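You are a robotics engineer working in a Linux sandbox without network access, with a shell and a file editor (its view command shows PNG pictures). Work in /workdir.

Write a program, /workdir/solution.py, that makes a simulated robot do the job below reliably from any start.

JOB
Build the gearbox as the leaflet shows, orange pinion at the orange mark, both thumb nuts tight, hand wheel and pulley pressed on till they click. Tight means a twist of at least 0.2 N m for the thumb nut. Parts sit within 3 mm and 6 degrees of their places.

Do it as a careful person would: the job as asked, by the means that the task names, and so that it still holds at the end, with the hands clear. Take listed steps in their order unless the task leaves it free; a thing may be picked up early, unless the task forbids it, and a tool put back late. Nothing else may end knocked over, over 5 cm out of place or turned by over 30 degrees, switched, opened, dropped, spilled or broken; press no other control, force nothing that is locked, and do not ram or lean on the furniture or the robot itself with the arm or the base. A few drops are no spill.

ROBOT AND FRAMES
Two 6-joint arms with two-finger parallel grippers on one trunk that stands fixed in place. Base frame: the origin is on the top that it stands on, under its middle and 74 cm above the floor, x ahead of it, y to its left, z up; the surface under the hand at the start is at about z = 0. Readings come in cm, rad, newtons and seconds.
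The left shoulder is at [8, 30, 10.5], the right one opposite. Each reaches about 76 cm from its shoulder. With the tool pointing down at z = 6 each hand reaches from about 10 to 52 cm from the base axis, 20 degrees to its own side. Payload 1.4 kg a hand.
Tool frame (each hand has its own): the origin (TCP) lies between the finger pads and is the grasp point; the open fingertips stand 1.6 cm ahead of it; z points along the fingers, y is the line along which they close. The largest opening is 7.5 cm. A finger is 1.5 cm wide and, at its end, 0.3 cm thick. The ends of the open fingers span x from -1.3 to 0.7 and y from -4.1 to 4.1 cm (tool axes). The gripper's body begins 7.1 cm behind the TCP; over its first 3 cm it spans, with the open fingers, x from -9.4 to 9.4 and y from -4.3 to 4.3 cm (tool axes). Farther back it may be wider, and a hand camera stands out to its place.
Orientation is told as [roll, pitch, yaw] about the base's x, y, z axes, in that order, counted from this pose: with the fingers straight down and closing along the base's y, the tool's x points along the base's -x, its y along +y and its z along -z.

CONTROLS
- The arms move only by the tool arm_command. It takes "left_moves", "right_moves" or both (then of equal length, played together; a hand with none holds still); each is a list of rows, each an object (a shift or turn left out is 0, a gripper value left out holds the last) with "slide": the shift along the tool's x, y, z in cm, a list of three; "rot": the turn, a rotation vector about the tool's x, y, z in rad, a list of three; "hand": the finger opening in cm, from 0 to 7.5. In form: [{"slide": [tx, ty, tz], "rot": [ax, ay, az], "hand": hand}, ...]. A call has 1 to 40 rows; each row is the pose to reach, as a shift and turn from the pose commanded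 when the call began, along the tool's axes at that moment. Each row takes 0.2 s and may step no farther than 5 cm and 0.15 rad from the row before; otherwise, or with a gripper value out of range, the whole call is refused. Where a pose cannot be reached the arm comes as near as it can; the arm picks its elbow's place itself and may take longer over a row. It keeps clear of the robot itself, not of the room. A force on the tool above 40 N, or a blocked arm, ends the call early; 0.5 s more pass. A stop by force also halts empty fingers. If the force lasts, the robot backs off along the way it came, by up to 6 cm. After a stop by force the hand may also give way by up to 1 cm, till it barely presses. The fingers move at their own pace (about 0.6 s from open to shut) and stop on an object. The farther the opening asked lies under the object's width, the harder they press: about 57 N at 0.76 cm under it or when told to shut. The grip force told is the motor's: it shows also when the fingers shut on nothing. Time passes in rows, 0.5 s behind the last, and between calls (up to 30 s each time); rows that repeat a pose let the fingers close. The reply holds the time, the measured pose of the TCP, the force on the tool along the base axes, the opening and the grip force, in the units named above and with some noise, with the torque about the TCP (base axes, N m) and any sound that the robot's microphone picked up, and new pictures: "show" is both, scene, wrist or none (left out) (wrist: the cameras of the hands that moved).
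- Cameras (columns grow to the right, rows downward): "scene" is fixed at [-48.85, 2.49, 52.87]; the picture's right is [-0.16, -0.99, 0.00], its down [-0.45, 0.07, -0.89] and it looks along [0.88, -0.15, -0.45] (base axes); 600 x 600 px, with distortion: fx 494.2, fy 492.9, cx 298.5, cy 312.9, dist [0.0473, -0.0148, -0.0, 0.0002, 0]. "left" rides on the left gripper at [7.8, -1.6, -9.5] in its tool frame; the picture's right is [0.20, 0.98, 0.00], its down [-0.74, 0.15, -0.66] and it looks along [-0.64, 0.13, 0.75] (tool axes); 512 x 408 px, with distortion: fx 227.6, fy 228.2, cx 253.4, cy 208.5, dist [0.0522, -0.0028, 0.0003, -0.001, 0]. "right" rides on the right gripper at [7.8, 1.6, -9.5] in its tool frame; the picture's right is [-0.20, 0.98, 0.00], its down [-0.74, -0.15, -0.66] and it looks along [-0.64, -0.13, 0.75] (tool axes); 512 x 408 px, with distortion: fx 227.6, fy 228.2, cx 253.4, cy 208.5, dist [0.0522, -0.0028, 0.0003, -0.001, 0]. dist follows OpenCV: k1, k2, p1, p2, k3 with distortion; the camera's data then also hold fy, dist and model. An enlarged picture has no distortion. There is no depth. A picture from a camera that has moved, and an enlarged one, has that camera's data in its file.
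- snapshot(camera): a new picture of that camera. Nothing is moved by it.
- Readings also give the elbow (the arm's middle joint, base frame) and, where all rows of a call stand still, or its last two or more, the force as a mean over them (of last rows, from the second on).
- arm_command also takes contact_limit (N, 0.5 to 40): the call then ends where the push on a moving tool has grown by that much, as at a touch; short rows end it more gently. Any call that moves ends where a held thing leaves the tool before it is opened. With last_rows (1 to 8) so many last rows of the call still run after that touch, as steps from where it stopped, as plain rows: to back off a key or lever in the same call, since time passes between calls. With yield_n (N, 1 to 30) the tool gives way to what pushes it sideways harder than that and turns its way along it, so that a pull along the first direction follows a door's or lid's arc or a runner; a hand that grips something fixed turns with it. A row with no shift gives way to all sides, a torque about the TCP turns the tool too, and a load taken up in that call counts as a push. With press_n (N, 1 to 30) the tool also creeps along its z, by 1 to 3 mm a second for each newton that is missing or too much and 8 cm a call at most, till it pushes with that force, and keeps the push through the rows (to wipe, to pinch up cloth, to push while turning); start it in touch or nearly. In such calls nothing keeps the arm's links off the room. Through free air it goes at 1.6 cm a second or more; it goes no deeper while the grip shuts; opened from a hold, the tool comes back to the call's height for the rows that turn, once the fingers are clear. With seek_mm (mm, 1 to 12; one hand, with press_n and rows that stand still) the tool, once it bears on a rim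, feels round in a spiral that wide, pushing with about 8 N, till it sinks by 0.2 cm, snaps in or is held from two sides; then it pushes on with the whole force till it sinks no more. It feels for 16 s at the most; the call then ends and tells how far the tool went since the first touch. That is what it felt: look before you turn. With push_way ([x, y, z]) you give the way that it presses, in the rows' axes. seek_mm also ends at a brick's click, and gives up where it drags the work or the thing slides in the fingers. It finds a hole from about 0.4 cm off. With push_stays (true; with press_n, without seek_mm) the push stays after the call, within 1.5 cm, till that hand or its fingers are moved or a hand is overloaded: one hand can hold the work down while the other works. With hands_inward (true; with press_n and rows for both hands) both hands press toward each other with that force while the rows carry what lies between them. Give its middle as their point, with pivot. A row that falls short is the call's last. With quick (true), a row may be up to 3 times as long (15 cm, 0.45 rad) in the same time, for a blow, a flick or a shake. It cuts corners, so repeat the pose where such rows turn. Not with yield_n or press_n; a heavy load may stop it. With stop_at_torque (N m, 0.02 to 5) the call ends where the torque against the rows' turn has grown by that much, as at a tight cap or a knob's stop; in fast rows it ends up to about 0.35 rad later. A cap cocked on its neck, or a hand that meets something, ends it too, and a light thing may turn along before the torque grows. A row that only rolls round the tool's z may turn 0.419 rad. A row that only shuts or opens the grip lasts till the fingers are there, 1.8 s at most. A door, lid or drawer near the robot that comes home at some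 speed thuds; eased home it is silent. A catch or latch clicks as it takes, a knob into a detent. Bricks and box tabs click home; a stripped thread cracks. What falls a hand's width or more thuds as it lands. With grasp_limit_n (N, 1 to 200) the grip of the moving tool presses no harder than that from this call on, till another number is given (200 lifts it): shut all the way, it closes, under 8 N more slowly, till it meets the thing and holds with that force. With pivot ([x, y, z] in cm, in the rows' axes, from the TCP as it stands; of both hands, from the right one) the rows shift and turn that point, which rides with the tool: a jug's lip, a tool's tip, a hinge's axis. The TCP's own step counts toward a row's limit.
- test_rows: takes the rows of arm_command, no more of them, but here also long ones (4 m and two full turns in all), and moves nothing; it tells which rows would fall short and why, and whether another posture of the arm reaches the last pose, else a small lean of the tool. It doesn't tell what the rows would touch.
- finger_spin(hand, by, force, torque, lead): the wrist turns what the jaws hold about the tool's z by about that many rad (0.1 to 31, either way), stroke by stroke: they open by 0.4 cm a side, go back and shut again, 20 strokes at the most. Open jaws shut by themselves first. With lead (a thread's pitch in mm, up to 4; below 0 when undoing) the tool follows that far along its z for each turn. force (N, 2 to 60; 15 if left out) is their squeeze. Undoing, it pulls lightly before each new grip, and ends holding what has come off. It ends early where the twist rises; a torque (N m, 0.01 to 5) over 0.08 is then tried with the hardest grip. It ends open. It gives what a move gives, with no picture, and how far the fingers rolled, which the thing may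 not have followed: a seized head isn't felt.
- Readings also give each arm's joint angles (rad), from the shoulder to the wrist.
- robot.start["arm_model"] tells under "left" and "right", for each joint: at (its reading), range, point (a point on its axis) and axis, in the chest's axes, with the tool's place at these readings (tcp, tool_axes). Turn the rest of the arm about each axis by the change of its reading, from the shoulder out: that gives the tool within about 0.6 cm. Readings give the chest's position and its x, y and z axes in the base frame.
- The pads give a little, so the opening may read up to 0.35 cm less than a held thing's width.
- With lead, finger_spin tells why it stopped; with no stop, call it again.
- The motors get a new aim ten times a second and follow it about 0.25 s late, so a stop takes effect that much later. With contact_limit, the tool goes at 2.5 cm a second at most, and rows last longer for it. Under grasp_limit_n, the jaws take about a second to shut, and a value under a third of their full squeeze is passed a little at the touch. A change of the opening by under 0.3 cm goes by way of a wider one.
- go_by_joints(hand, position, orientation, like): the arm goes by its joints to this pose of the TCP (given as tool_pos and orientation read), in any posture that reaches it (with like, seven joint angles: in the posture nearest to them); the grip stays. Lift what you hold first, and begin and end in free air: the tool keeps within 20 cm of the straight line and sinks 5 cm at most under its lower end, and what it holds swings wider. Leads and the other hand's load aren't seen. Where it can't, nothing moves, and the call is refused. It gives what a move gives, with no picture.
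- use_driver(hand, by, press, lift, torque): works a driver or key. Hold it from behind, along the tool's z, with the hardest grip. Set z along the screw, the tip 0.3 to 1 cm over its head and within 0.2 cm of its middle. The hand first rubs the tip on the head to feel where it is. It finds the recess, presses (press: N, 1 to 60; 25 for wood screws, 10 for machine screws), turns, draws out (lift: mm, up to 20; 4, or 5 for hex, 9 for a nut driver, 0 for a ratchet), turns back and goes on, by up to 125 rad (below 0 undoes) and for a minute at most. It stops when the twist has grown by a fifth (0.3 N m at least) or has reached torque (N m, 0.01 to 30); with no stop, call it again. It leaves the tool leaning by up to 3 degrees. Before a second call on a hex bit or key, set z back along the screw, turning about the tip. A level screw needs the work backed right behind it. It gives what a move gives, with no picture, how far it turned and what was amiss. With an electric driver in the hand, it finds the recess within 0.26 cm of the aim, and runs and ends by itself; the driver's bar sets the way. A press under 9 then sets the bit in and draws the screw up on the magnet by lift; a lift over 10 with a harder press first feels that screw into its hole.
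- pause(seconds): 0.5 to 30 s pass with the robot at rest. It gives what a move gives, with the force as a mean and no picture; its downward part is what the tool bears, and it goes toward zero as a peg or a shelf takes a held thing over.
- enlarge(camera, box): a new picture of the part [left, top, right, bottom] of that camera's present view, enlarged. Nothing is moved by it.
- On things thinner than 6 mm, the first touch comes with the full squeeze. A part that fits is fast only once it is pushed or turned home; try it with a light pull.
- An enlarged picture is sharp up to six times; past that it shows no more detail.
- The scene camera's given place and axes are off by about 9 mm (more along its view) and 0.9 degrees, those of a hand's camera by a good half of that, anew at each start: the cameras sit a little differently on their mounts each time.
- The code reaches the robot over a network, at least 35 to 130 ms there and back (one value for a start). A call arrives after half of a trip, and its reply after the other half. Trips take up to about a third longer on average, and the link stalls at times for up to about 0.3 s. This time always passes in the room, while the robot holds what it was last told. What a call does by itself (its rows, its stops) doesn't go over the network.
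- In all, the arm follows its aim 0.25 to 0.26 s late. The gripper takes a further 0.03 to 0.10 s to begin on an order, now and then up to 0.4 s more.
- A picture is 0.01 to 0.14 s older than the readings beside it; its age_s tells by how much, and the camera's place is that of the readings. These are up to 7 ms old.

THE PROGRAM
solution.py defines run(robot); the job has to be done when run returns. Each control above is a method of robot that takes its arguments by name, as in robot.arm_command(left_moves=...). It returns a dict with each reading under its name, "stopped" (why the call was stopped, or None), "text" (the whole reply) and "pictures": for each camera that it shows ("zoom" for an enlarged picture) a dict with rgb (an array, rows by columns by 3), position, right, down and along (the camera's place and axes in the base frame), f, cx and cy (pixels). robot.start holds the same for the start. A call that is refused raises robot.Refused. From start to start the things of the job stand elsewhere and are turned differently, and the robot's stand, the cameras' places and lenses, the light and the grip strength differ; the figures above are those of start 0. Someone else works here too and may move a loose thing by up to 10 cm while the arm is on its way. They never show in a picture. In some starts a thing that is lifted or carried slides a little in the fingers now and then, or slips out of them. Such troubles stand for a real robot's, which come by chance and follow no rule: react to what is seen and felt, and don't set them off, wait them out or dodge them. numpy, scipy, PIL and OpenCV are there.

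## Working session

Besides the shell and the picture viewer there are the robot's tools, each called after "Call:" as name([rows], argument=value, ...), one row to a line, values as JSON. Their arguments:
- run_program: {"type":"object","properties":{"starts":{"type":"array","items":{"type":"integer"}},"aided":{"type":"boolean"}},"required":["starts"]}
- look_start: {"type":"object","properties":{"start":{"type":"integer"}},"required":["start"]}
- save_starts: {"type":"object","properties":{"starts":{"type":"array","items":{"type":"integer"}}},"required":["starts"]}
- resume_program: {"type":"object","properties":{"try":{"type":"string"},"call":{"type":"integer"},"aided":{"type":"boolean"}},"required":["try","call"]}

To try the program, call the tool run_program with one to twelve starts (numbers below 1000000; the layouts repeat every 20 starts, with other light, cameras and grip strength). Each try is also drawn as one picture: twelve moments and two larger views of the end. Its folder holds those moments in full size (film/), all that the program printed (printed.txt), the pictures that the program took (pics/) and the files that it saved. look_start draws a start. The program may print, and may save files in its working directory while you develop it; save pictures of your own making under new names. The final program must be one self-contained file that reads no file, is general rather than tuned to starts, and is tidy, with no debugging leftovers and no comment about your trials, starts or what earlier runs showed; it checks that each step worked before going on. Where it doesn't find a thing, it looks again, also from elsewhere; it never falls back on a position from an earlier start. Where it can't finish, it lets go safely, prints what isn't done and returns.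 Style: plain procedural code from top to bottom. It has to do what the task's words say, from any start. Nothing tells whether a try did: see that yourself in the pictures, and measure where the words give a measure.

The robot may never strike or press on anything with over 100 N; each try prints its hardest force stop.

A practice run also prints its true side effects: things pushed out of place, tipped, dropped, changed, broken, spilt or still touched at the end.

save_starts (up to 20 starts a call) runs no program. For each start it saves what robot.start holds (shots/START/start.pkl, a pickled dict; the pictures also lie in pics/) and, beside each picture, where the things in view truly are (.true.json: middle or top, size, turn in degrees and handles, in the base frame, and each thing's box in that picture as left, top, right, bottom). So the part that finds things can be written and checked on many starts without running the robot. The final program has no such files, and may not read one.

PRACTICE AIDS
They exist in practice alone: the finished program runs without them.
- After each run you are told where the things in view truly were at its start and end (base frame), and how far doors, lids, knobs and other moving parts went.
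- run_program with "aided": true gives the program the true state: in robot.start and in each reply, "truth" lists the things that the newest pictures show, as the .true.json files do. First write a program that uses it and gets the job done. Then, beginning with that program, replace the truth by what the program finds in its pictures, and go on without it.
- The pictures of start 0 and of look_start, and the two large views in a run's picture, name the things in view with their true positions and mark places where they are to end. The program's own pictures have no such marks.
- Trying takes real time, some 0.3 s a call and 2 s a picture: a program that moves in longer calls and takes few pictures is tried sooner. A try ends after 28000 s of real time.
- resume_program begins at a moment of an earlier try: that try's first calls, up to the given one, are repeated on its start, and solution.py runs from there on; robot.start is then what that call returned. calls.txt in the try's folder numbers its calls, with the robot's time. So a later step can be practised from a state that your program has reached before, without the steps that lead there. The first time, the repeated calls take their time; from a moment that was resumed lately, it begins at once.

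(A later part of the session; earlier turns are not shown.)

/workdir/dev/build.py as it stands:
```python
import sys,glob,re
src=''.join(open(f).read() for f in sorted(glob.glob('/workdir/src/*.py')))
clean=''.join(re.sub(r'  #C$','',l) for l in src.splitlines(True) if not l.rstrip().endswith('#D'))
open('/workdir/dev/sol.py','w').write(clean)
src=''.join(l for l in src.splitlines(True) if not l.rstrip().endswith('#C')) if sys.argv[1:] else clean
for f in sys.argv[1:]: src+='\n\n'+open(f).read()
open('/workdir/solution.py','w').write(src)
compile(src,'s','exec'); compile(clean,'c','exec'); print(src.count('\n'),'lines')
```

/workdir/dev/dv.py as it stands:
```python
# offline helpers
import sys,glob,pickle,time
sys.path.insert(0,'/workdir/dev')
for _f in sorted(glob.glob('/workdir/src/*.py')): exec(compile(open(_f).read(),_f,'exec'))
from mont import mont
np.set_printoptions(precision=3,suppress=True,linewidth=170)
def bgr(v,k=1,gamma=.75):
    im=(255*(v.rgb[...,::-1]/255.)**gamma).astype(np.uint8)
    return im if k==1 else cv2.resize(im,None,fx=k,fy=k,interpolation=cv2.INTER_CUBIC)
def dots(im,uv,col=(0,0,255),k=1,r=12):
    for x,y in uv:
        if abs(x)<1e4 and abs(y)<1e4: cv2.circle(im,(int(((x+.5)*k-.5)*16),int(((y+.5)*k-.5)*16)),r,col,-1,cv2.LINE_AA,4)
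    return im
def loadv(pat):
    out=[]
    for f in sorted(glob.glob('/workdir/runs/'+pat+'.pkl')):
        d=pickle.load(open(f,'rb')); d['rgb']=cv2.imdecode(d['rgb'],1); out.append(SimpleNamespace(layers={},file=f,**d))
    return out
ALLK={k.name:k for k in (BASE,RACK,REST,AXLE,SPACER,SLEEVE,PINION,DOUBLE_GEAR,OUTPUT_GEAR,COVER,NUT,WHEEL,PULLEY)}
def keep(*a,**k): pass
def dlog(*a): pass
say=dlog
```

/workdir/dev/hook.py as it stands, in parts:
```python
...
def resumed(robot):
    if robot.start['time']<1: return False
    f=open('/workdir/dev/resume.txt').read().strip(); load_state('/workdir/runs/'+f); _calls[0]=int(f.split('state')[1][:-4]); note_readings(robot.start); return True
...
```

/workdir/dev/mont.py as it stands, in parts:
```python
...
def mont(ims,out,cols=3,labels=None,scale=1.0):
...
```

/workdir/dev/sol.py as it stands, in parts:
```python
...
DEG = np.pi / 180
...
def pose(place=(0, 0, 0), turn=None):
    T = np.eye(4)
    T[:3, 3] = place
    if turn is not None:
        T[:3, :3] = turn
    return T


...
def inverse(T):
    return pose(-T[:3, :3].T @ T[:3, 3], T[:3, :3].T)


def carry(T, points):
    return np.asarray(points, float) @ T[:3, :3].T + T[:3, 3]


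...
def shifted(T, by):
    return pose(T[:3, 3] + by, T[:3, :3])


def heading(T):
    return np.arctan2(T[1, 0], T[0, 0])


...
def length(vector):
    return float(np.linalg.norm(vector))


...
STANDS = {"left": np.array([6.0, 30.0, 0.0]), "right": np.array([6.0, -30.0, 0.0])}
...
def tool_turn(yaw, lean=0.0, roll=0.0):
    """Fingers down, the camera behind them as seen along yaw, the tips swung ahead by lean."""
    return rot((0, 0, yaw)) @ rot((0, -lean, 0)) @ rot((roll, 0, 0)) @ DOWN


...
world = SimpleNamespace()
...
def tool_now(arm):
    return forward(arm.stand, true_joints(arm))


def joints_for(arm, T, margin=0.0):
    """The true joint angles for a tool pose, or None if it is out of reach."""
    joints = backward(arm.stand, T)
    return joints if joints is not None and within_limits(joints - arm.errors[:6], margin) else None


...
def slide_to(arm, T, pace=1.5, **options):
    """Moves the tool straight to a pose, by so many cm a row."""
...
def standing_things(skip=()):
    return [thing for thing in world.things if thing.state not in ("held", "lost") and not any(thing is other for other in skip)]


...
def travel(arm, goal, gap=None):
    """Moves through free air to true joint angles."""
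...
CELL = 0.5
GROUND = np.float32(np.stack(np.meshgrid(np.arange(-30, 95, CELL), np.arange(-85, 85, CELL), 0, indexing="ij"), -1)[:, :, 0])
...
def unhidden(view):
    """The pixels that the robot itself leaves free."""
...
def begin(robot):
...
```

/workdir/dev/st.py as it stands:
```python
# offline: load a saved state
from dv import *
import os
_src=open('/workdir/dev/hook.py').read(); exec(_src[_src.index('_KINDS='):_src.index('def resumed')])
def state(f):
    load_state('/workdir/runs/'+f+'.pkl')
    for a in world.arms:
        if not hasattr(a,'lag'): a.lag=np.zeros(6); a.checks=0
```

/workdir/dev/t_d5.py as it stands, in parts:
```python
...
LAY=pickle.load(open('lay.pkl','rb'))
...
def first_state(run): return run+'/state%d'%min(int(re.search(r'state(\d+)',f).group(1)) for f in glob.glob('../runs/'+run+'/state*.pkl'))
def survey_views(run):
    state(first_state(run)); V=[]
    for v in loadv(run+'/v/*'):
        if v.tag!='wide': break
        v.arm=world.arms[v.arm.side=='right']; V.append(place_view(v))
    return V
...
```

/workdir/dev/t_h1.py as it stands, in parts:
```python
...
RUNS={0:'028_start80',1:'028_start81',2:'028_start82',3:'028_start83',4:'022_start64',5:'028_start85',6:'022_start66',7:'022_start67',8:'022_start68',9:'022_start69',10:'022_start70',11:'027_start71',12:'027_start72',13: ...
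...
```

```bash
cd /workdir; cat src/68_survey.py; cat dev/t_d5.py | head -30
```

```text
# ------------------------------------------------------------------------------- looking about

def views_from(arm, postures):
    """Wide pictures from those of the postures that the arm can get to."""
    views = []
    for joints in postures:
        try:
            if room_at(arm, joints, hand_balls(arm, WIDEST), all_columns())[0] > 0.8:
                travel(arm, joints, None if arm.held else WIDEST)
                views.append(look(arm))
                keep(views[-1], "wide")  #D
        except Trouble as trouble:
            dlog("  no view:", trouble)  #D
            if arm.held and not holding(arm):
                raise trouble
    return views


def outward(arm):
    return np.sign(STANDS[arm.side][1])


def sweep(arm, elbow, first, last):
    """Pictures with the arm drawn in, from one bearing to another, counted outward in degrees."""
    bearings = np.linspace(first, last, int(np.ceil(abs(last - first) / 34)) + 1)
    return views_from(arm, [tucked(arm, outward(arm) * bearing * DEG, elbow) for bearing in bearings])


def home_bearing(arm):
    return outward(arm) * arm.home[0] / DEG


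def lost_things():
    return [thing for thing in world.things if thing.state == "lost"]


def lost_kinds():
    return [kind for kind in ROUND_PARTS if things_of(kind, "lost")]


def note_things(findings, least_score):
    """Notes those of the lost things that have been found. Gives the places that remain in doubt."""
    if world.base.state == "lost":
        note_base(findings.maps, findings.view)
    if world.cover.state == "lost":
        note_cover(findings.maps)
    if world.rack.state == "lost":
        note_rack(findings.maps)
    return note_round_parts(findings.spots, least_score)


def lookouts():
    """Postures from which the hand cameras look over the table."""
    return [(arm, tucked(arm, outward(arm) * bearing * DEG, elbow, shoulder, spin))
            for arm in world.arms for bearing in range(-115, 81, 15) for spin in (0, -90, 90)
            for shoulder, elbow in ((-21, 25), (-21, 2), (3, 0), (25, -27))]


def shown_by(arm, joints, cells):
    """How well a posture shows each of these cells, in the part of the picture that is above the fingers."""
    local = carry(inverse(forward(arm.stand, joints) @ camera_in_tool(arm)), cells)
    flat = local[:, :2] / np.maximum(local[:, 2:], 1e-3)
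    return (np.abs(flat[:, 0]) < 0.98) * (np.abs(flat[:, 1] + 0.48) < 0.33) * (1 - np.exp(-500 / (local ** 2).sum(1)))


def search(things, effort, findings=None):
    """Looks wherever least has been seen, first round the places at which these lost things were. Tells whether one was found."""
    postures, cells, findings = lookouts(), GROUND[::4, ::4].reshape(-1, 3), findings or scan([])
    open_table = np.array([board_gap(np.r_[cell, 0][None]) > 0 for cell in cells])
    open_table &= np.min([np.linalg.norm(cells - stand, axis=1) for stand in STANDS.values()], 0) < 65
    likely = nearness(world.base.pose, 25) + 0.05 + 30 * sum(nearness(thing.pose, 6) for thing in things if thing.seen)
    doubts = note_round_parts(findings.spots, 1.0)
    for count in range(effort):
        need = (likely + 200 * sum(nearness(T, 1.5) for T in doubts)) * np.exp(-findings.weights["table"] / 2)
        need = need[::4, ::4].ravel() * open_table
        postures.sort(key=lambda entry: need @ shown_by(*entry, cells) / (2 + length(entry[1] - entry[0].q)))
        views = []
        while postures and not views:
            arm, joints = postures.pop()
            views = views_from(arm, [joints])
        if views:
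            doubts = note_things(scan(views, lost_kinds(), findings), max(0.45, 0.56 - 0.01 * count))
        if any(thing.state != "lost" for thing in things):
            return True
    return False


def survey():
    """Finds the leaflets, the base and the parts, and calibrates the arms."""
    views = []
    for arm in world.arms:
        travel(arm, tucked(arm, arm.home[0], 0), WIDEST)
    for arm in world.arms:
        own = sweep(arm, 0, home_bearing(arm), -65)
        learn_table_colour(arm, own)
        views += own
    note_boards(scan(views).maps)
    for arm in world.arms:
        views += sweep(arm, 25, -95, home_bearing(arm))
    if not calibrate_by(views):
        for arm in world.arms:
            views += sweep(arm, 25, home_bearing(arm) + 25, 60) + sweep(arm, 10, 60, -80)
        if not calibrate_by(views):
            raise GiveUp("the base is nowhere to be seen")
    note_boards(scan(views).maps)
    for arm in world.arms:
        views += views_from(arm, base_postures(arm))
    calibrate_by(views)
    findings = scan(views, ROUND_PARTS)
    note_things(findings, 0.56)
    note_boards(findings.maps)
    while lost_things() and search(lost_things(), 10, findings):
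        continue
    world.maps = findings.maps
    for thing in world.things:
        thing.seen = thing.state != "lost"
from st import *
import os,re
LAY=pickle.load(open('lay.pkl','rb'))
NAMES={'short spacer':SPACER,'pillar sleeve':SLEEVE}
def first_state(run): return run+'/state%d'%min(int(re.search(r'state(\d+)',f).group(1)) for f in glob.glob('../runs/'+run+'/state*.pkl'))
def survey_views(run):
    state(first_state(run)); V=[]
    for v in loadv(run+'/v/*'):
        if v.tag!='wide': break
        v.arm=world.arms[v.arm.side=='right']; V.append(place_view(v))
    return V
if __name__=='__main__':
  print(sorted({v['name'] for L in LAY.values() for v in L.values()}))
  ims=[];lab=[]
  for run in ['022_start%d'%s for s in range(63,71)]:
    V=survey_views(run); W=np.zeros(GROUND.shape[:2],np.float32)
    for view in V:
        local = cv2.transform(GROUND, (inverse(view.camera))[:3])
        pixels = np.float32(view.f * local[..., :2] / np.maximum(local[..., 2:], 0.5) + view.centre)
        W+=cv2.remap(unhidden(view), pixels, None, cv2.INTER_NEAREST) * 1e3 / np.einsum("ijk,ijk->ij", local, local); view.layers={}
    im=cv2.applyColorMap(np.uint8(np.clip(W/4,0,1)*255),cv2.COLORMAP_VIRIDIS)
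    for L in LAY.values():
        for v in L.values():
            if any(w in v['name'] for w in('spacer','sleeve','gear','nut','pinion','wheel','pulley')) and 'box' not in v['name']:
                x,y=v['centre'][:2]; cv2.circle(im,(int((y+85)/CELL),int((x+30)/CELL)),1,(0,0,255),-1)
    ims.append(im[::-1,::-1]); lab.append(run[-2:])
  mont(ims,'/tmp/a.png',4,lab,1)
```

```bash
cd /workdir; cat src/65_finding.py
```

```text
# -------------------------------------------------------------------------------------- finding
# Long things are looked for in maps of the table drawn from all pictures, round parts in each
# picture by their colour and outline.

CELL = 0.5
GROUND = np.float32(np.stack(np.meshgrid(np.arange(-30, 95, CELL), np.arange(-85, 85, CELL), 0, indexing="ij"), -1)[:, :, 0])
MAPS = {"table": ("table", 0), "paper": ("paper", 0), "plate": ("plate", PLATE_TOP), "rack": ("grey", 0.5),
        "resting cover": ("teal", REST.height + COVER.height), "cover": ("teal", COVER_TOP)}
ROUND_PARTS = (SPACER, SLEEVE, PINION, DOUBLE_GEAR, OUTPUT_GEAR, NUT, WHEEL, PULLEY)


def silhouette(view, shapes):
    mask = np.zeros(view.rgb.shape[:2], np.uint8)
    for shape, T in shapes:
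        for part in shape.pieces:
            corners = np.clip(project(view, carry(T, part.corners)), -2000, 2000)
            cv2.fillConvexPoly(mask, cv2.convexHull(np.int32(corners * 8)), 1, shift=3)
    return mask


def unhidden(view):
    """The pixels that the robot itself leaves free."""
    if "unhidden" not in view.layers:
        robot = silhouette(view, hand_shapes(view.tool, view.gap))
        robot[np.maximum.accumulate(silhouette(view, [(PALM, view.tool)]), 0) > 0] = 1
        robot = cv2.dilate(robot, np.ones((3, 3)), iterations=int(view.f / 50))
        for *middle, radius in np.vstack([view.other, MAST_BALLS + (0, 0, 0, 0.5), (0, 0, 4, 4)]):
            depth = carry(inverse(view.camera), middle)[2]
            if depth > 8:
                cv2.circle(robot, np.int32(project(view, middle)), int(view.f * radius / depth), 1, -1)
        view.layers["unhidden"] = np.float32(1 - robot)
    return view.layers["unhidden"]


def patch_map(view, colour):
    """The pixels that are of a colour rather than of the table's."""
    if ("patch", colour) not in view.layers:
        alike = likeness(view, colour)
        mask = np.uint8(alike > np.maximum(0.35, likeness(view, "table")))
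        view.layers["patch", colour] = cv2.morphologyEx(mask, cv2.MORPH_CLOSE, np.ones((3, 3))) * unhidden(view)
    return view.layers["patch", colour]


def match_part(view, kind, T):
    """How well a part at a pose explains the patch of its colour in a picture, from 0 to 1."""
    pixels = project(view, carry(T, kind.hull))
    rim = int(np.ceil(0.7 * view.f / length(T[:3, 3] - view.camera[:3, 3]))) + 1
    if in_picture(view, pixels, 0).mean() < 0.8:
        return 0.0
    low, high = np.maximum(np.int32(pixels.min(0)) - 2 * rim, 0), np.int32(pixels.max(0)) + 2 * rim
    window = np.s_[low[1]:high[1], low[0]:high[0]]
    inside, free = silhouette(view, [(kind.shape, T)])[window], unhidden(view)[window] > 0
    edge, around = (cv2.dilate(inside, np.ones((3, 3)), iterations=steps) for steps in (1, rim + 1))
    alike, around = patch_map(view, kind.colour)[window], (around > edge) & free
    if (inside * free).sum() <= 0.6 * inside.sum() or not around.any():
        return 0.0
    filled = (alike * inside).sum() / ((inside * free).sum() + alike[around].sum())
    return filled * min(1.0, 0.3 + likeness(view, "table")[window][around].mean())


def spot_parts(view, kind):
    """The score and the place of each patch in a picture that may be a standing part of a kind."""
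    found = []
    for _, middle, stats in blobs(patch_map(view, kind.colour), 12)[0]:
        T = pose(on_level(view, middle, 0.3 * kind.height) * (1, 1, 0))
        distance = length(T[:3, 3] - view.camera[:3, 3])
        expected = cv2.contourArea(cv2.convexHull(np.float32(project(view, carry(T, kind.hull)))))
        if distance > 85 or not 0.3 < stats[cv2.CC_STAT_AREA] / (expected + 1) < 2.2:
            continue
        rows, columns = np.nonzero(silhouette(view, [(kind.shape, T)]))
        if len(rows):
            T = shifted(T, np.subtract(*on_level(view, [middle, (columns.mean(), rows.mean())], 0.3 * kind.height)))
            found.append(SimpleNamespace(score=match_part(view, kind, T), place=T[:3, 3], distance=distance, kind=kind))
    return [spot for spot in found if spot.score > 0.3]


def scan(views, kinds=(), findings=None):
    """Adds pictures to the findings: maps of how much the table's cells look like each colour at its level, and spotted parts."""
    blank = {name: np.zeros(GROUND.shape[:2], np.float32) for name in MAPS}
    findings = findings or SimpleNamespace(sums=blank, weights=dict(blank), spots=[], view=None)
    for view in views:
        findings.view = place_view(view)
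        for name, (colour, z) in MAPS.items():
            local = cv2.transform(GROUND, (inverse(view.camera) @ pose((0, 0, z)))[:3])
            pixels = np.float32(view.f * local[..., :2] / np.maximum(local[..., 2:], 0.5) + view.centre)
            weight = cv2.remap(unhidden(view), pixels, None, cv2.INTER_NEAREST) * 1e3 / np.einsum("ijk,ijk->ij", local, local)
            findings.sums[name] = findings.sums[name] + weight * cv2.remap(likeness(view, colour), pixels, None, cv2.INTER_LINEAR)
            findings.weights[name] = findings.weights[name] + weight
        findings.spots += [spot for kind in kinds for spot in spot_parts(view, kind)]
        view.layers = {}
    findings.maps = {name: findings.sums[name] / (findings.weights[name] + 0.1) for name in MAPS}
    return findings


def best_boxes(boxes, period, count=1):
    """The scores and poses at which boxes (map, weight, x, y, half length, half width) gather the most."""
    size, middle, found = 400, np.array(GROUND.shape[1::-1]) / 2, []
    for yaw in np.arange(0, period, 2.5 * DEG):
        turn, total = rot((0, 0, -yaw))[:2, :2], 0
        for image, weight, x, y, half_x, half_y in boxes:
            warp = np.c_[turn, middle + turn @ (np.array([y, x]) / CELL - size / 2)]
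            turned_map = cv2.warpAffine(image, warp, (size, size), flags=cv2.WARP_INVERSE_MAP | cv2.INTER_LINEAR)
            total = total + weight * cv2.blur(turned_map, (int(half_y / CELL) * 2 + 1, int(half_x / CELL) * 2 + 1))
        for _ in range(count):
            _, score, _, spot = cv2.minMaxLoc(total)
            cv2.circle(total, spot, int(50 / CELL), -9, -1)
            y, x = (middle + turn @ (np.array(spot) - size / 2)) * CELL + GROUND[0, 0, 1::-1]
            found.append((score, upright(x, y, 0, yaw)))
    chosen = []
    for score, T in sorted(found, key=lambda entry: -entry[0]):
        if all(length((T - other)[:2, 3]) > 50 for _, other in chosen):
            chosen.append((score, T))
    return chosen[:count]


def outside(columns, margin):
    """The table's cells that are clear of these columns."""
    cells = np.c_[GROUND.reshape(-1, 3), np.zeros(GROUND.size // 3)]
    return np.all([column_gaps(cells, column[None] + (0, 0, 0, 0, 0, 99, 0))[:, 0] > margin for column in columns], 0).reshape(GROUND.shape[:2])


def note_boards(maps):
    """Notes the leaflets, which lean back from a straight foot on the table, and the wall behind them."""
    free = outside(all_columns(), 1.0)
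    table = np.where(free, maps["table"], np.float32(0.8))
    paper = np.minimum(maps["paper"] * free, 0.8) - table
    found = best_boxes([(paper, 1.0, 0, 1.5, 20.5, 1), (paper, 0.6, 0, 7, 20.5, 4), (paper, -1.2, 0, -1, 21, 0.5),
                        (table, 0.8, 23, 2, 1.5, 2), (table, 0.8, -23, 2, 1.5, 2),
                        (nearness(world.base.pose, 18), 0.4 * (world.base.state != "lost"), 0, -25, 1, 1)], 2 * np.pi, 3)
    dlog("leaflets", [(round(s, 2), T[:2, 3], round(heading(T) / DEG)) for s, T in found])  #D
    first = found[0][1]
    in_line = [T for _, T in found if abs(carry(inverse(first), T[:3, 3])[1]) < 7 and abs(wrap(heading(T) - heading(first))) < 0.2]
    world.boards = [SimpleNamespace(pose=T, half=21.5, lean=25 * DEG, height=27.0) for T in in_line]
    world.boards.append(SimpleNamespace(pose=first @ pose((0, 18, 0)), half=200.0, lean=0.0, height=200.0))


def things_of(kind, state):
    return [thing for thing in world.things if thing.kind is kind and thing.state == state]


def move_with(holder, T):
    """Notes a new pose of the base or the rack, and so of the parts that it holds."""
    change = T @ inverse(holder.pose)
    for thing in world.things:
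        if thing is holder or thing.holder is holder:
            thing.pose = from_twist(to_twist(change @ thing.pose))


def level(T, z=0.0):
    return upright(T[0, 3], T[1, 3], z, heading(T))


def turned_like(T, other):
    """The pose, or the same turned end for end, whichever heads more as the other does."""
    return T @ upright(0, 0, 0, np.pi * (abs(wrap(heading(T) - heading(other))) > np.pi / 2))


def nearness(T, reach):
    """A map that is 1 within reach of a place and fades beyond."""
    return np.float32(np.clip(1.5 - np.linalg.norm(GROUND - T[:3, 3], axis=2) / (2 * reach), 0, 1))


def note_rack(maps):
    grey = (maps["rack"] - 0.15 * maps["paper"]) * outside(all_columns(), 0.5)
    found = best_boxes([(grey, 1.6, 0, 0, 7, 1.5), (grey, -0.6, 0, 0, 9, 3.5), (maps["table"], 0.5, 0, 0, 11, 5.5),
                        (nearness(world.base.pose, 30), 0.4, 0, 0, 1, 1)], np.pi, 2)
    dlog("rack", [(round(s, 2), T[:2, 3], round(heading(T) / DEG)) for s, T in found])  #D
    score, T = found[0]
    if score > 1.4:
        move_with(world.rack, turned_like(T, world.rack.pose))
        for thing in world.things:
            if thing is world.rack or thing.holder is world.rack:
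                thing.state = "fixed" if thing is world.rack else "loose"


def note_cover(maps):
    teal = maps["resting cover"]
    (score, T), = best_boxes([(teal, 2, 0, 0, 11.5, 2.5), (teal, -1, 0, 0, 13.5, 4.5)], np.pi)
    dlog("cover %.2f" % score, T[:2, 3], heading(T) / DEG)  #D
    if score > 0.55:
        if world.rest.state == "lost":
            world.rest.pose, world.rest.state = T, "fixed"
        on_rest = length((T - world.rest.pose)[:2, 3]) < 3
        world.cover.pose, world.cover.state = shifted(T, (0, 0, REST.height * on_rest)), "loose"


def base_in_view(view, guess, slack, search, others=()):
    """The fit of the base, or None if it is not there. In doubt the built parts serve as further landmarks."""
    covered = all(seat.home for seat in world.seats if seat.kind is COVER)
    built = [(thing.kind.shape, inverse(world.base.pose) @ thing.pose) for thing in standing_things() if thing.holder is world.base]

    def plate_fit(start, reach):
        hiding = [(shape, start @ T) for shape, T in built if not (covered and shape is COVER.shape)]
        return fit(view, COVERED_BASE if covered else BASE.shape, start, slack, reach, hiding + list(others))

    first = plate_fit(guess, search)
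    dlog("  base found %.2f/%d" % (first.found, first.points), "moved mm", (first.pose - world.base.pose)[:3, 3] * 10, "turned %.2f" % (wrap(heading(first.pose) - heading(world.base.pose)) / DEG))  #D
    if first.found > 0.72 or first.points < 60:
        return first
    whole, sight = joined([(BASE.shape, np.eye(4))] + built, 0.4), rays(view, np.array(view.rgb.shape[1::-1]) / 2)
    starts = [(first.pose, 0.1)] + [(shifted(guess, depth * sight / length(sight)), search + 1.2) for depth in (0, -0.7, 0.7)]
    rough = [fit(view, whole, start, slack, reach, others) for start, reach in starts]
    fine = [first] + [plate_fit(result.pose, 0.1) for result in rough[1:]]
    scores = [a.found + b.found for a, b in zip(rough, fine)] + np.array([0.05, 0, 0, 0])
    dlog("  base in doubt", [(round(a.found, 2), round(b.found, 2)) for a, b in zip(rough, fine)], (fine[scores.argmax()].pose - world.base.pose)[:3, 3] * 10)  #D
    return fine[scores.argmax()] if scores.max() > 0.85 else None


def note_base(maps, view):
    """Finds the base anew, with what is built on it."""
    covered = world.cover.holder is world.base
    boxes = [(maps["plate"] - maps["table"], 1, 0, 0, 12, 3.5), (maps["table"], 1, 0, 0, 14.5, 6.5),
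             (maps["cover"], 2.0 * covered, 0, 0, 11.5, 2.5), (nearness(world.base.pose, 12), 1, 0, 0, 1, 1)]
    (_, T), = best_boxes(boxes, np.pi)
    result = base_in_view(view, turned_like(T, world.base.pose), (0.005, 0.005, 0.05, 1, 1, 0.1), 1.5)
    dlog("base anew", result and (result.found, result.points, result.pose[:2, 3], round(heading(result.pose) / DEG)))  #D
    if result and result.points > 100:
        move_with(world.base, level(result.pose))
        world.base.state = "fixed"


def mistakes_at(kind, place):
    """How often a part of a kind was looked for closely at a place and was not there."""
    return sum(other is kind and length(where - place) < 1.5 for other, where in world.mistakes)


def note_round_parts(spots, least_score):
    """Shares the places at which parts were spotted among the lost parts. Gives the places that remain in doubt."""
    columns, groups, doubts = all_columns(), [], []
    for spot in sorted(spots, key=lambda spot: spot.distance / spot.score ** 2):
        ball = np.r_[spot.place, 0][None]
        if column_gaps(ball, columns).min() < 0.3 or board_gap(ball) < 0.5 or mistakes_at(spot.kind, spot.place) > 2:
            continue
        near = [group for group in groups if group[0].kind.colour == spot.kind.colour
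                and length(group[0].place - spot.place) < 0.5 + spot.kind.radius * 0.7 + 0.01 * spot.distance]
        if near:
            near[0].append(spot)
        elif min(length(spot.place - stand) for stand in STANDS.values()) < 70:
            groups.append([spot])
    wanted = [thing for kind in ROUND_PARTS for thing in things_of(kind, "lost")]
    alike = [[[spot for spot in group if spot.kind is thing.kind][:4] for group in groups] for thing in wanted]
    scores = np.array([[sum(spot.score - 0.1 * mistakes_at(spot.kind, spot.place) for spot in own) / (len(own) + 0.6)
                        for own in row] for row in alike])
    for row, column in zip(*linear_sum_assignment(-scores.reshape(len(wanted), len(groups)))):
        dlog("  ", wanted[row].kind.name, "%.2f" % scores[row, column], [spot.place[:2] for spot in alike[row][column][:1]], len(alike[row][column]))  #D
        if scores[row, column] > least_score:
            wanted[row].pose, wanted[row].state = pose(alike[row][column][0].place), "loose"
        elif scores[row, column] > 0.35:
            doubts.append(pose(alike[row][column][0].place))
    return doubts
```

```bash
cd /workdir/dev; cat > t_i2.py <<'E'
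from t_d5 import *
from t_h1 import RUNS
L=LAY[10]; print({v['name'] for v in L.values()})
for k in sorted(LAY):
    L=LAY[k]
    far=[]
    for v in L.values():
        if any(w in v['name'] for w in('spacer','sleeve','gear','nut','pinion','wheel','pulley','cover','axle')) and 'gearbox base' not in v['name']:
            c=np.array(v['centre']); d=min(length((c-s)[:2]) for s in STANDS.values())
            if d>56 or d<14: far.append((v['name'][:12],c[:2].round().tolist(),round(d)))
    print(k,far)
for k in (10,19,5):
    state(first_state(RUNS[k]))
    print(k,[(b.pose[:2,3].round(1).tolist(),round(heading(b.pose)/DEG)) for b in world.boards])
    for v in LAY[k].values():
        if 'leaf' in v['name'] or 'wall' in v['name']: print('   ',v)
E
python3 t_i2.py
```

```text
{'input pinion', 'short spacer', 'steel axle', 'pillar sleeve', 'acrylic cover', 'double gear', 'gearbox base', 'thumb nut', 'output gear'}
0 []
1 [('output gear', [15.0, -22.0], 13)]
2 []
3 [('short spacer', [19.0, -27.0], 13)]
4 [('input pinion', [17.0, -26.0], 12), ('output gear', [16.0, -34.0], 11)]
5 [('short spacer', [12.0, 24.0], 9)]
6 []
7 []
8 []
9 []
10 [('short spacer', [12.0, 22.0], 10)]
11 [('short spacer', [19.0, 29.0], 13)]
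12 [('pillar sleev', [15.0, -20.0], 14)]
13 [('output gear', [14.0, -39.0], 12)]
14 []
15 []
16 [('double gear', [63.0, 12.0], 60), ('output gear', [56.0, 0.0], 58)]
17 [('output gear', [19.0, -28.0], 13)]
18 []
19 [('pillar sleev', [50.0, 72.0], 60), ('input pinion', [16.0, 26.0], 11), ('short spacer', [60.0, 54.0], 59)]
10 [([46.0, 0.8], -48), ([65.4, -23.0], -45), ([59.3, 13.0], -48)]
19 [([49.0, 25.5], -90), ([47.4, -47.7], -93), ([67.0, 25.5], -90)]
5 [([48.8, -0.7], -45), ([61.5, 12.0], -45)]
```

```bash
cd /workdir/dev; cat > t_i3.py <<'E'
from t_d5 import *
from t_h1 import RUNS
def topmap(run):
    V=survey_views(run); S=np.zeros(GROUND.shape,np.float32); W=np.zeros(GROUND.shape[:2],np.float32)
    for view in V:
        local = cv2.transform(GROUND, (inverse(view.camera))[:3])
        pixels = np.float32(view.f * local[..., :2] / np.maximum(local[..., 2:], 0.5) + view.centre)
        w=cv2.remap(unhidden(view), pixels, None, cv2.INTER_NEAREST) * (1e3 / np.einsum("ijk,ijk->ij", local, local))**3
        S+=w[...,None]*cv2.remap(np.float32(view.rgb),pixels,None,cv2.INTER_LINEAR); W+=w; view.layers={}
    im=np.uint8(S/(W[...,None]+1e-9))[...,::-1].copy(); im=cv2.resize(im,None,fx=2,fy=2)
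    P=lambda p:(int((p[1]+85)/CELL*2),int((p[0]+30)/CELL*2))
    for b in world.boards: cv2.line(im,P(carry(b.pose,(-b.half,0,0))),P(carry(b.pose,(b.half,0,0))),(0,0,255),1)
    for t in standing_things(): cv2.circle(im,P(t.pose[:3,3]),int(t.kind.radius*4+3),(0,255,255),1)
    for s in STANDS.values(): cv2.circle(im,P(s),5,(255,0,0),2)
    return im[::-1,::-1].copy()
if __name__=='__main__':
    ks=list(map(int,sys.argv[1:]))
    mont([topmap(RUNS[k]) for k in ks],'/tmp/a.png',2,[str(k) for k in ks],1)
E
python3 t_i3.py 10 19 0 5; ls ../runs/028_start99 ../runs/028_start99/pics | head -60
```

```text
../runs/028_start99:
calls.txt
dlog.txt
film
film.png
maps.pkl
moves.txt
pics
printed.txt
solution.py
state119.pkl
state141.pkl
state163.pkl
state186.pkl
state211.pkl
state233.pkl
state256.pkl
state280.pkl
state304.pkl
state73.pkl
state98.pkl
v

../runs/028_start99/pics:
000_left.json
000_left.png
000_right.json
000_right.png
000_scene.json
000_scene.png
005_zoom.json
005_zoom.png
007_zoom.json
007_zoom.png
010_zoom.json
010_zoom.png
012_zoom.json
012_zoom.png
014_zoom.json
014_zoom.png
017_zoom.json
017_zoom.png
019_zoom.json
019_zoom.png
023_zoom.json
023_zoom.png
027_zoom.json
027_zoom.png
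031_zoom.json
031_zoom.png
033_zoom.json
033_zoom.png
036_zoom.json
036_zoom.png
038_zoom.json
038_zoom.png
041_zoom.json
041_zoom.png
043_zoom.json
043_zoom.png
```

View /tmp/a.png

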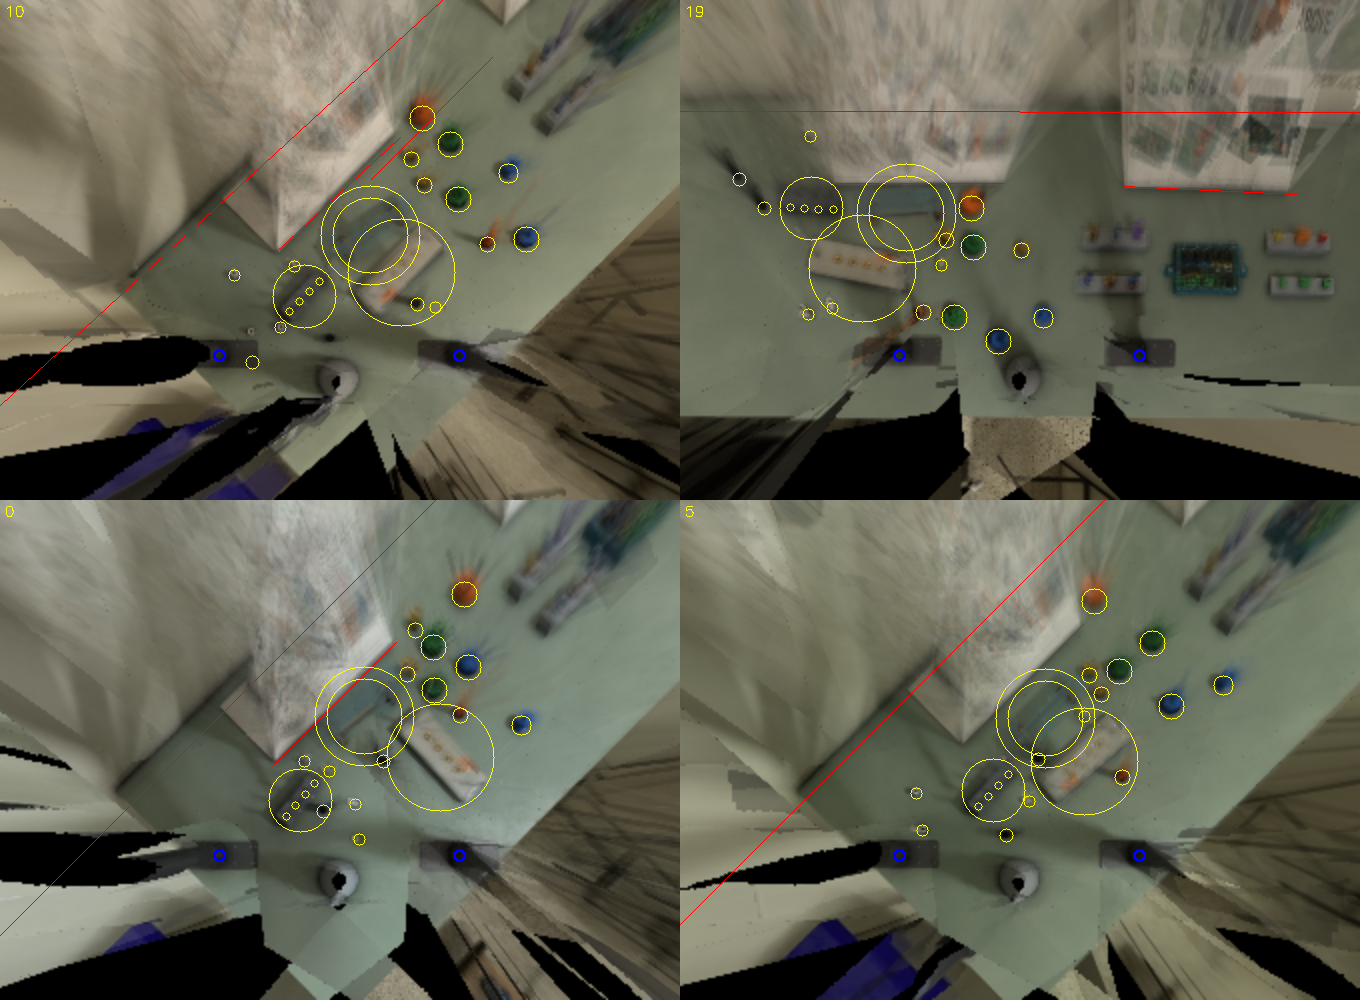

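```bash
cd /workdir; cat dev/hook.py; cat dev/exp.py; cat dev/resume.txt; ls runs/028_start80/state*; tail -30 runs/028_start80/printed.txt
```

```text
# ---- dev only
import pickle, time, os, sys
np.set_printoptions(precision=2,suppress=True,linewidth=200)
_n=[0]; _calls=[0]; _t=[0]
def say(*a): print('[%d %.0fs]'%(_calls[0],_t[0]),*a,flush=True)
def dlog(*a): print('[%d %.0fs]'%(_calls[0],_t[0]),*a,file=open('dlog.txt','a'))
class Tap:
    def __init__(s,r): s.r=r; s.Refused=r.Refused; s.start=r.start
    def __getattr__(s,name):
        f=getattr(s.r,name)
        def g(**k):
            r=f(**k); _calls[0]+=1; _t[0]=r.get('time',_t[0]); world.last=r
            odd=[l for l in r.get('text','').split('\n') if l.strip() and not l.startswith(('stops so far','left_','right_','time','chest','left joints','right joints'))]
            if odd and name!='enlarge': dlog('   !!',odd)
            if r.get('truth'): world.truth=r['truth']
            return r
        return g
def keep(view,tag,**extra):
    """saves a view with its calibration for offline work"""
    os.makedirs('v',exist_ok=True); d={k:v for k,v in vars(view).items() if k not in('arm','layers')}
    d['arm']=SimpleNamespace(side=view.arm.side,table=view.arm.table,errors=view.arm.errors.copy(),mount=view.arm.mount,lens=view.arm.lens)
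    d.update(extra,tag=tag); _n[0]+=1
    d['rgb']=cv2.imencode('.png',np.uint8(view.rgb))[1]
    pickle.dump(d,open('v/%04d_%s.pkl'%(_n[0],tag.replace(' ','_')),'wb'))
_say=say
def say(*a): _say(*a); dlog(*a)
_KINDS=(BASE,RACK,REST,AXLE,SPACER,SLEEVE,PINION,DOUBLE_GEAR,OUTPUT_GEAR,COVER,NUT,WHEEL,PULLEY)
class _P(pickle.Pickler):
    def persistent_id(s,o):
        for k in _KINDS:
            if o is k: return k.name
class _U(pickle.Unpickler):
    def persistent_load(s,n): return [k for k in _KINDS if k.name==n][0]
def save_state():
    d={k:v for k,v in vars(world).items() if k not in('robot','last','truth','maps')}
    _P(open('state%d.pkl'%_calls[0],'wb')).dump(d)
    if not os.path.exists('maps.pkl'): pickle.dump({'table':world.maps['table']},open('maps.pkl','wb'))
def load_state(f):
    vars(world).update(_U(open(f,'rb')).load()); world.maps=pickle.load(open(os.path.dirname(f)+'/maps.pkl','rb'))
def resumed(robot):
    if robot.start['time']<1: return False
    f=open('/workdir/dev/resume.txt').read().strip(); load_state('/workdir/runs/'+f); _calls[0]=int(f.split('state')[1][:-4]); note_readings(robot.start); return True
_make_arm=make_arm
def make_arm(side,start): return _make_arm(side,start) if start['time']<1 else None
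def note_follow(arm,way,touching):
    print(_calls[0],arm.side[0]=='l' and 1 or 0,int(touching),*np.round(np.r_[np.concatenate(world.before),arm.q,way,arm.aim],5),file=open('moves.txt','a'))
_load_state=load_state
def load_state(f):
    _load_state(f)
    for t in world.things:
        l,_,r=np.linalg.svd(t.pose[:3,:3]); t.pose=pose(t.pose[:3,3],l@r)
    for a in world.arms:
        if not hasattr(a,'lag'): a.lag=np.zeros(6); a.checks=0
def note_short(arm,aims,reply):
    import re
    m=re.search(r'as far as the arm can: row (\d+)',reply['text'])
    if m:
        a=aims[min(int(m.group(1)),len(aims))-1]; o=other_arm(arm); j=a+arm.errors[:6]
        say('short',arm.side,'row',m.group(1),'of',len(aims),'aim',a/DEG,'other',o.q/DEG,'tool',forward(arm.nominal,a)[:3,3],'gap %.1f'%arm.gap,'body %.1f'%body_gap(arm,j,hand_balls(arm,arm.gap)),'apart %.1f'%gap_between(arm_balls(arm,j),arm_balls(o,true_joints(o))))
def run(robot):
    begin(robot); rb=robot
    left,right=world.arms; out=[]
    def go(arm,q): follow(arm,paced(arm,[true_joints(arm),q]),2.6)
    def test(arm,Ps):
        rows=[]
        for P in Ps:
            tw=to_twist(inverse(forward(arm.nominal,arm.aim))@P); rows.append({'slide':tw[3:].tolist(),'rot':tw[:3].tolist(),'hand':2.6})
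        return rb.test_rows(**{arm.side+'_moves':rows})['text']
    def grid(arm,p,tag):
        print(tag,arm.side,p)
        for lean in (-24,-12,0,12,24,36,44):
            s=''
            for yaw in range(-180,180,15):
                G=grip_of(SPACER,lean*DEG); T=upright(*p,0,yaw*DEG)@inverse(G); q=backward(arm.nominal,T)
                if not within_limits(q,0.03): s+='  .'; continue
                away=np.array([22,12,0])-np.r_[p,0]; away=away/length(away)*7
                t=test(arm,[shifted(T,away+(0,0,2)),T]); out.append((tag,arm.side,p,lean,yaw,T,t))
                import re
                m=re.search(r'row 2: [^;]*; short by ([\d.]+)',t)
                s+='  O' if 'row 2' not in t or 'another posture' in t else '%3d'%min(99,np.ceil(float(m.group(1)))) if m else '  ?'
            print('%4d'%lean,s)
    print('     '+''.join('%3d'%(y//15) for y in range(-180,180,15)))
    go(left,tucked(left,60*DEG)); go(right,tucked(right,50*DEG)); go(right,joints_for(right,pose((24,10,12),tool_turn(65*DEG,15*DEG))))
    for p in ((12.2,24),(11.6,21.9),(5.6,4.3)): grid(right,p,'left at 60')
    go(left,tucked(left,130*DEG)); grid(right,(12.2,24),'left at 130')
    go(left,tucked(left,0*DEG)); go(right,tucked(right,50*DEG)); go(right,tucked(right,0))
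    for p in ((12.2,24),(11.6,21.9),(5.6,4.3)): grid(left,p,'own')
    pickle.dump(out,open('tests.pkl','wb'))
022_start68/state405.pkl
runs/028_start80/state117.pkl
runs/028_start80/state139.pkl
runs/028_start80/state161.pkl
runs/028_start80/state184.pkl
runs/028_start80/state209.pkl
runs/028_start80/state230.pkl
runs/028_start80/state254.pkl
runs/028_start80/state279.pkl
runs/028_start80/state69.pkl
runs/028_start80/state93.pkl
[307 544s] ! double gear on axle 3: the double gear on axle 3 is not on its post
Stopped: the double gear is nowhere to be seen
Not done: double gear on axle 3, spacer on axle 2, output gear, sleeve 1, sleeve 2, cover, thumb nut 1, thumb nut 2, pulley, hand wheel
[396 710s] cpu 79
```

```bash
cd /workdir; cat > dev/exp.py <<'E'
def run(robot):
    begin(robot); resumed(robot)
    left,right=world.arms; arm=right
    for lean in (50,56,64):
        p=np.array([58.,-52,9]); yaw=np.arctan2(*(p-arm.stand[:3,3])[1::-1])
        T=pose(p,tool_turn(yaw,lean*DEG))
        travel(arm,joints_for(arm,T),3.0)
        slide_to(arm,shifted(T,(0,0,-2.5)),0.5)
        for z in np.arange(6.1,0.5,-0.4):
            slide_to(arm,shifted(T,(0,0,z-9)),0.2,touching=True)
            now=tool_now(arm); print(lean,'aim %.2f at %.2f'%(z,now[2,3]),'lean %.1f'%(np.arccos(-now[2,2])/DEG),world.last['right_wrist_force'],world.last['right_wrist_torque'])
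            if now[2,3]-z>0.45: break
        slide_to(arm,T,0.8)
E
echo 028_start80/state69.pkl > dev/resume.txt; python3 dev/build.py dev/hook.py dev/exp.py
```

```text
2256 lines
```

Call:
resume_program(try="028_start80", call=69)

```text
start 80: the program ran to its end; ended at 201 s after 44 calls; force stops 0; side effects: none; picture: runs/029_start80/film.png
truly, at the start (base frame, cm): gearbox base middle [30.7, -25.3, 3.7], turned 43.0 degrees; steel axle middle [15.3, 13.7, 3.2], turned -39.0 degrees; steel axle middle [18.1, 11.4, 3.2], turned -39.0 degrees; steel axle middle [20.9, 9.2, 3.2], turned -39.0 degrees; steel axle middle [23.6, 6.9, 3.2], turned -39.0 degrees; short spacer middle [10.0, -5.2, 0.6], turned 32.0 degrees; short spacer middle [29.4, 8.9, 0.6], turned 175.0 degrees; short spacer middle [27.0, 2.5, 0.6], turned 134.0 degrees; pillar sleeve middle [29.4, -11.0, 2.0], turned 107.0 degrees; pillar sleeve middle [17.1, 4.0, 2.0], turned -80.0 degrees; input pinion middle [41.2, -30.1, 2.8], turned -1.0 degrees; double gear middle [47.4, -23.6, 1.2], turned -53.0 degrees; double gear middle [57.8, -23.4, 1.2], turned -55.0 degrees; output gear middle [53.0, -32.3, 1.6], turned 167.0 degrees; acrylic cover middle [40.8, -6.1, 1.9], turned -50.0 degrees; thumb nut middle [51.4, -17.1, 0.7], turned -4.0 degrees
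truly, at the end (base frame, cm): gearbox base middle [30.7, -25.3, 3.7], turned 43.0 degrees; steel axle middle [15.3, 13.7, 3.2], turned -39.0 degrees; steel axle middle [18.1, 11.4, 3.2], turned -39.0 degrees; steel axle middle [20.9, 9.2, 3.2], turned -39.0 degrees; steel axle middle [23.6, 6.9, 3.2], turned -39.0 degrees; short spacer middle [18.7, -4.1, 0.6], turned -7.0 degrees; short spacer middle [10.0, -5.2, 0.6], turned 32.0 degrees; short spacer middle [29.4, 8.9, 0.6], turned 175.0 degrees; short spacer middle [27.0, 2.5, 0.6], turned 134.0 degrees; pillar sleeve middle [29.4, -11.0, 2.0], turned 107.0 degrees; pillar sleeve middle [17.1, 4.0, 2.0], turned -80.0 degrees; input pinion middle [41.2, -30.1, 2.8], turned -1.0 degrees; double gear middle [47.4, -23.6, 1.2], turned -53.0 degrees; double gear middle [57.8, -23.4, 1.2], turned -55.0 degrees; output gear middle [53.0, -32.3, 1.6], turned 167.0 degrees; acrylic cover middle [40.8, -6.1, 1.9], turned -50.0 degrees
50 aim 6.10 at 6.42 lean 50.2 [0.9, -0.3, 3.3] [0.07, 0.09, -0.04]
50 aim 5.70 at 5.80 lean 50.1 [-2.2, 0.6, 1.8] [0.04, 0.02, 0.06]
50 aim 5.30 at 5.50 lean 50.2 [0.6, 1.7, 3.2] [0.11, 0.09, 0.01]
50 aim 4.90 at 5.16 lean 50.3 [0.4, 0.2, 3.0] [-0.01, 0.11, 0.04]
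50 aim 4.50 at 4.85 lean 50.2 [0.8, -0.2, 2.4] [-0.05, 0.15, -0.02]
50 aim 4.10 at 4.42 lean 50.2 [1.3, 0.1, 3.1] [-0.02, 0.14, -0.02]
50 aim 3.70 at 3.98 lean 50.2 [0.8, 0.2, 2.9] [-0.02, 0.13, 0.0]
50 aim 3.30 at 3.69 lean 50.2 [1.3, 0.5, 2.6] [-0.04, 0.12, -0.03]
50 aim 2.90 at 3.33 lean 50.2 [0.3, 0.3, 3.5] [0.02, 0.09, -0.02]
50 aim 2.50 at 2.64 lean 50.1 [0.1, 0.6, 2.6] [0.06, 0.08, -0.07]
50 aim 2.10 at 2.41 lean 50.3 [1.7, 1.1, 3.5] [0.02, 0.11, -0.08]
50 aim 1.70 at 1.93 lean 50.1 [1.2, 0.2, 2.6] [0.06, 0.09, 0.0]
50 aim 1.30 at 1.66 lean 50.1 [-0.7, 0.8, 3.1] [0.03, 0.11, 0.02]
50 aim 0.90 at 1.30 lean 50.4 [0.7, 0.5, 3.1] [0.0, 0.12, 0.04]
56 aim 6.10 at 6.04 lean 55.7 [-0.2, 0.9, 3.4] [0.1, 0.08, 0.03]
56 aim 5.70 at 5.79 lean 56.1 [0.8, -0.1, 2.7] [0.02, 0.11, -0.1]
56 aim 5.30 at 5.52 lean 56.0 [0.5, -0.5, 3.3] [-0.03, 0.13, 0.02]
56 aim 4.90 at 5.24 lean 56.0 [-0.3, 0.1, 3.7] [0.01, 0.12, -0.02]
56 aim 4.50 at 4.82 lean 55.9 [1.3, 0.6, 2.5] [-0.04, 0.13, 0.0]
56 aim 4.10 at 4.31 lean 56.0 [0.1, 0.7, 3.8] [0.03, 0.13, 0.07]
56 aim 3.70 at 4.01 lean 56.2 [1.1, 0.3, 3.2] [0.06, 0.1, -0.03]
56 aim 3.30 at 3.60 lean 56.2 [0.7, 0.4, 3.9] [0.06, 0.1, -0.05]
56 aim 2.90 at 3.15 lean 56.2 [0.3, -0.1, 3.2] [0.06, 0.09, -0.04]
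56 aim 2.50 at 2.83 lean 56.2 [1.1, 0.3, 3.8] [0.04, 0.12, -0.07]
56 aim 2.10 at 2.36 lean 56.2 [1.1, 0.4, 2.5] [0.06, 0.1, -0.07]
56 aim 1.70 at 2.01 lean 56.2 [0.4, 0.1, 2.8] [0.05, 0.1, -0.02]
56 aim 1.30 at 1.81 lean 56.1 [1.1, -0.1, 5.9] [0.37, 0.79, 0.01]
64 aim 6.10 at 6.28 lean 64.0 [1.0, 0.8, 2.9] [0.1, 0.12, -0.04]
64 aim 5.70 at 5.84 lean 63.9 [1.3, 0.3, 3.0] [0.06, 0.11, -0.04]
64 aim 5.30 at 5.57 lean 64.0 [0.7, 0.7, 3.8] [0.11, 0.08, 0.07]
64 aim 4.90 at 5.27 lean 64.1 [0.8, 1.1, 2.3] [0.09, 0.09, 0.01]
64 aim 4.50 at 4.70 lean 63.9 [0.4, 0.5, 3.2] [0.02, 0.11, 0.04]
64 aim 4.10 at 4.28 lean 63.9 [1.1, -0.5, 3.9] [0.03, 0.13, 0.05]
64 aim 3.70 at 4.01 lean 64.0 [0.1, 0.7, 3.5] [0.0, 0.09, 0.06]
64 aim 3.30 at 3.84 lean 64.0 [-0.1, 0.1, 6.4] [0.39, 0.83, 0.13]
```

```bash
cd /workdir; cat runs/028_start82/printed.txt | tail; awk '/== pulley/{f=1} f' runs/028_start82/dlog.txt | cut -c1-200 | head -50; ls runs/028_start82/v | grep -i pulley; cat dev/t_e1.py
```

```text
[241 448s] slid spacer [-1.89  0.5   3.88] [0.07 1.62]
[398 716s] slid sleeve [1.95 0.21 6.71] [0.55 1.87]
[471 852s] ! cover: the cover is not home
[507 911s] slid thumb nut [-0.29  0.32  1.93] [0.2  0.95]
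[987 1737s] ! pulley: the pulley is not where it was
[999 1765s] ! pulley: the pulley is not where it was
[1017 1798s] ! pulley: the pulley is not where it was
Stopped: the pulley is nowhere to be seen
Not done: pulley, hand wheel
[1108 1960s] cpu 136
[983 1727s] == pulley cpu 118
[983 1727s] pick pulley right cost 6.1 lean 42 [ 69.45 -35.95   0.  ]
[985 1736s]   stand pulley found 0.21/84 match 0.90 moved mm [  1.57   1.97 -11.34] z -1.13
[987 1737s]   stand pulley found 0.24/85 match 0.89 moved mm [  1.17   2.1  -11.04] z -1.10
[987 1737s] ! pulley: the pulley is not where it was
[992 1748s]    pulley 0.45 [array([ 69.47, -35.77])] 1
[995 1757s]    pulley 0.57 [array([ 69.03, -36.39])] 2
[995 1757s] pick pulley right cost 6.3 lean 42 [ 69.03 -36.39   0.  ]
[997 1764s]   stand pulley found 0.23/83 match 0.88 moved mm [  6.08   4.78 -11.12] z -1.11
[999 1765s]   stand pulley found 0.19/83 match 0.86 moved mm [  5.85   5.08 -10.86] z -1.09
[999 1765s] ! pulley: the pulley is not where it was
[1004 1776s]    pulley 0.39 [array([ 69.48, -35.65])] 1
[1006 1778s]    pulley 0.39 [array([ 69.48, -35.65])] 1
[1008 1780s]    pulley 0.48 [array([ 69.48, -35.65])] 2
[1010 1782s]    pulley 0.50 [array([ 69.48, -35.65])] 3
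[1013 1791s]    pulley 0.53 [array([ 68.98, -36.27])] 4
[1013 1791s] pick pulley right cost 7.1 lean 42 [ 68.98 -36.27   0.  ]
[1015 1797s]   stand pulley found 0.17/84 match 0.90 moved mm [  5.87   4.8  -11.17] z -1.12
[1017 1798s]   stand pulley found 0.21/84 match 0.88 moved mm [  5.45   4.82 -10.99] z -1.10
[1017 1798s] ! pulley: the pulley is not where it was
[1061 1868s]   explored None
[1061 1868s]   no view: there is no clear way
[1108 1960s] cpu 136
0163_stand_pulley.pkl
0164_stand_pulley.pkl
0167_stand_pulley.pkl
0168_stand_pulley.pkl
0174_stand_pulley.pkl
0175_stand_pulley.pkl
from dv import *
V=loadv(sys.argv[1]); a,b=int(sys.argv[2]),int(sys.argv[3]); V=V[a:b]; ims=[]
for v in V:
    im=bgr(v)
    if hasattr(v,'things') and len(sys.argv)>6:
        for n,T in v.things:
            if length(T[:2,3]-v.tool[:2,3])<22:
                dots(im,outline(v,ALLK[n].shape,T).pixels[::3])
    ims.append(cv2.resize(im,(512,408)))
mont(ims,'/tmp/a.png',int(sys.argv[4]),[v.file.split('/')[-1][:-4] for v in V],float(sys.argv[5]))
```

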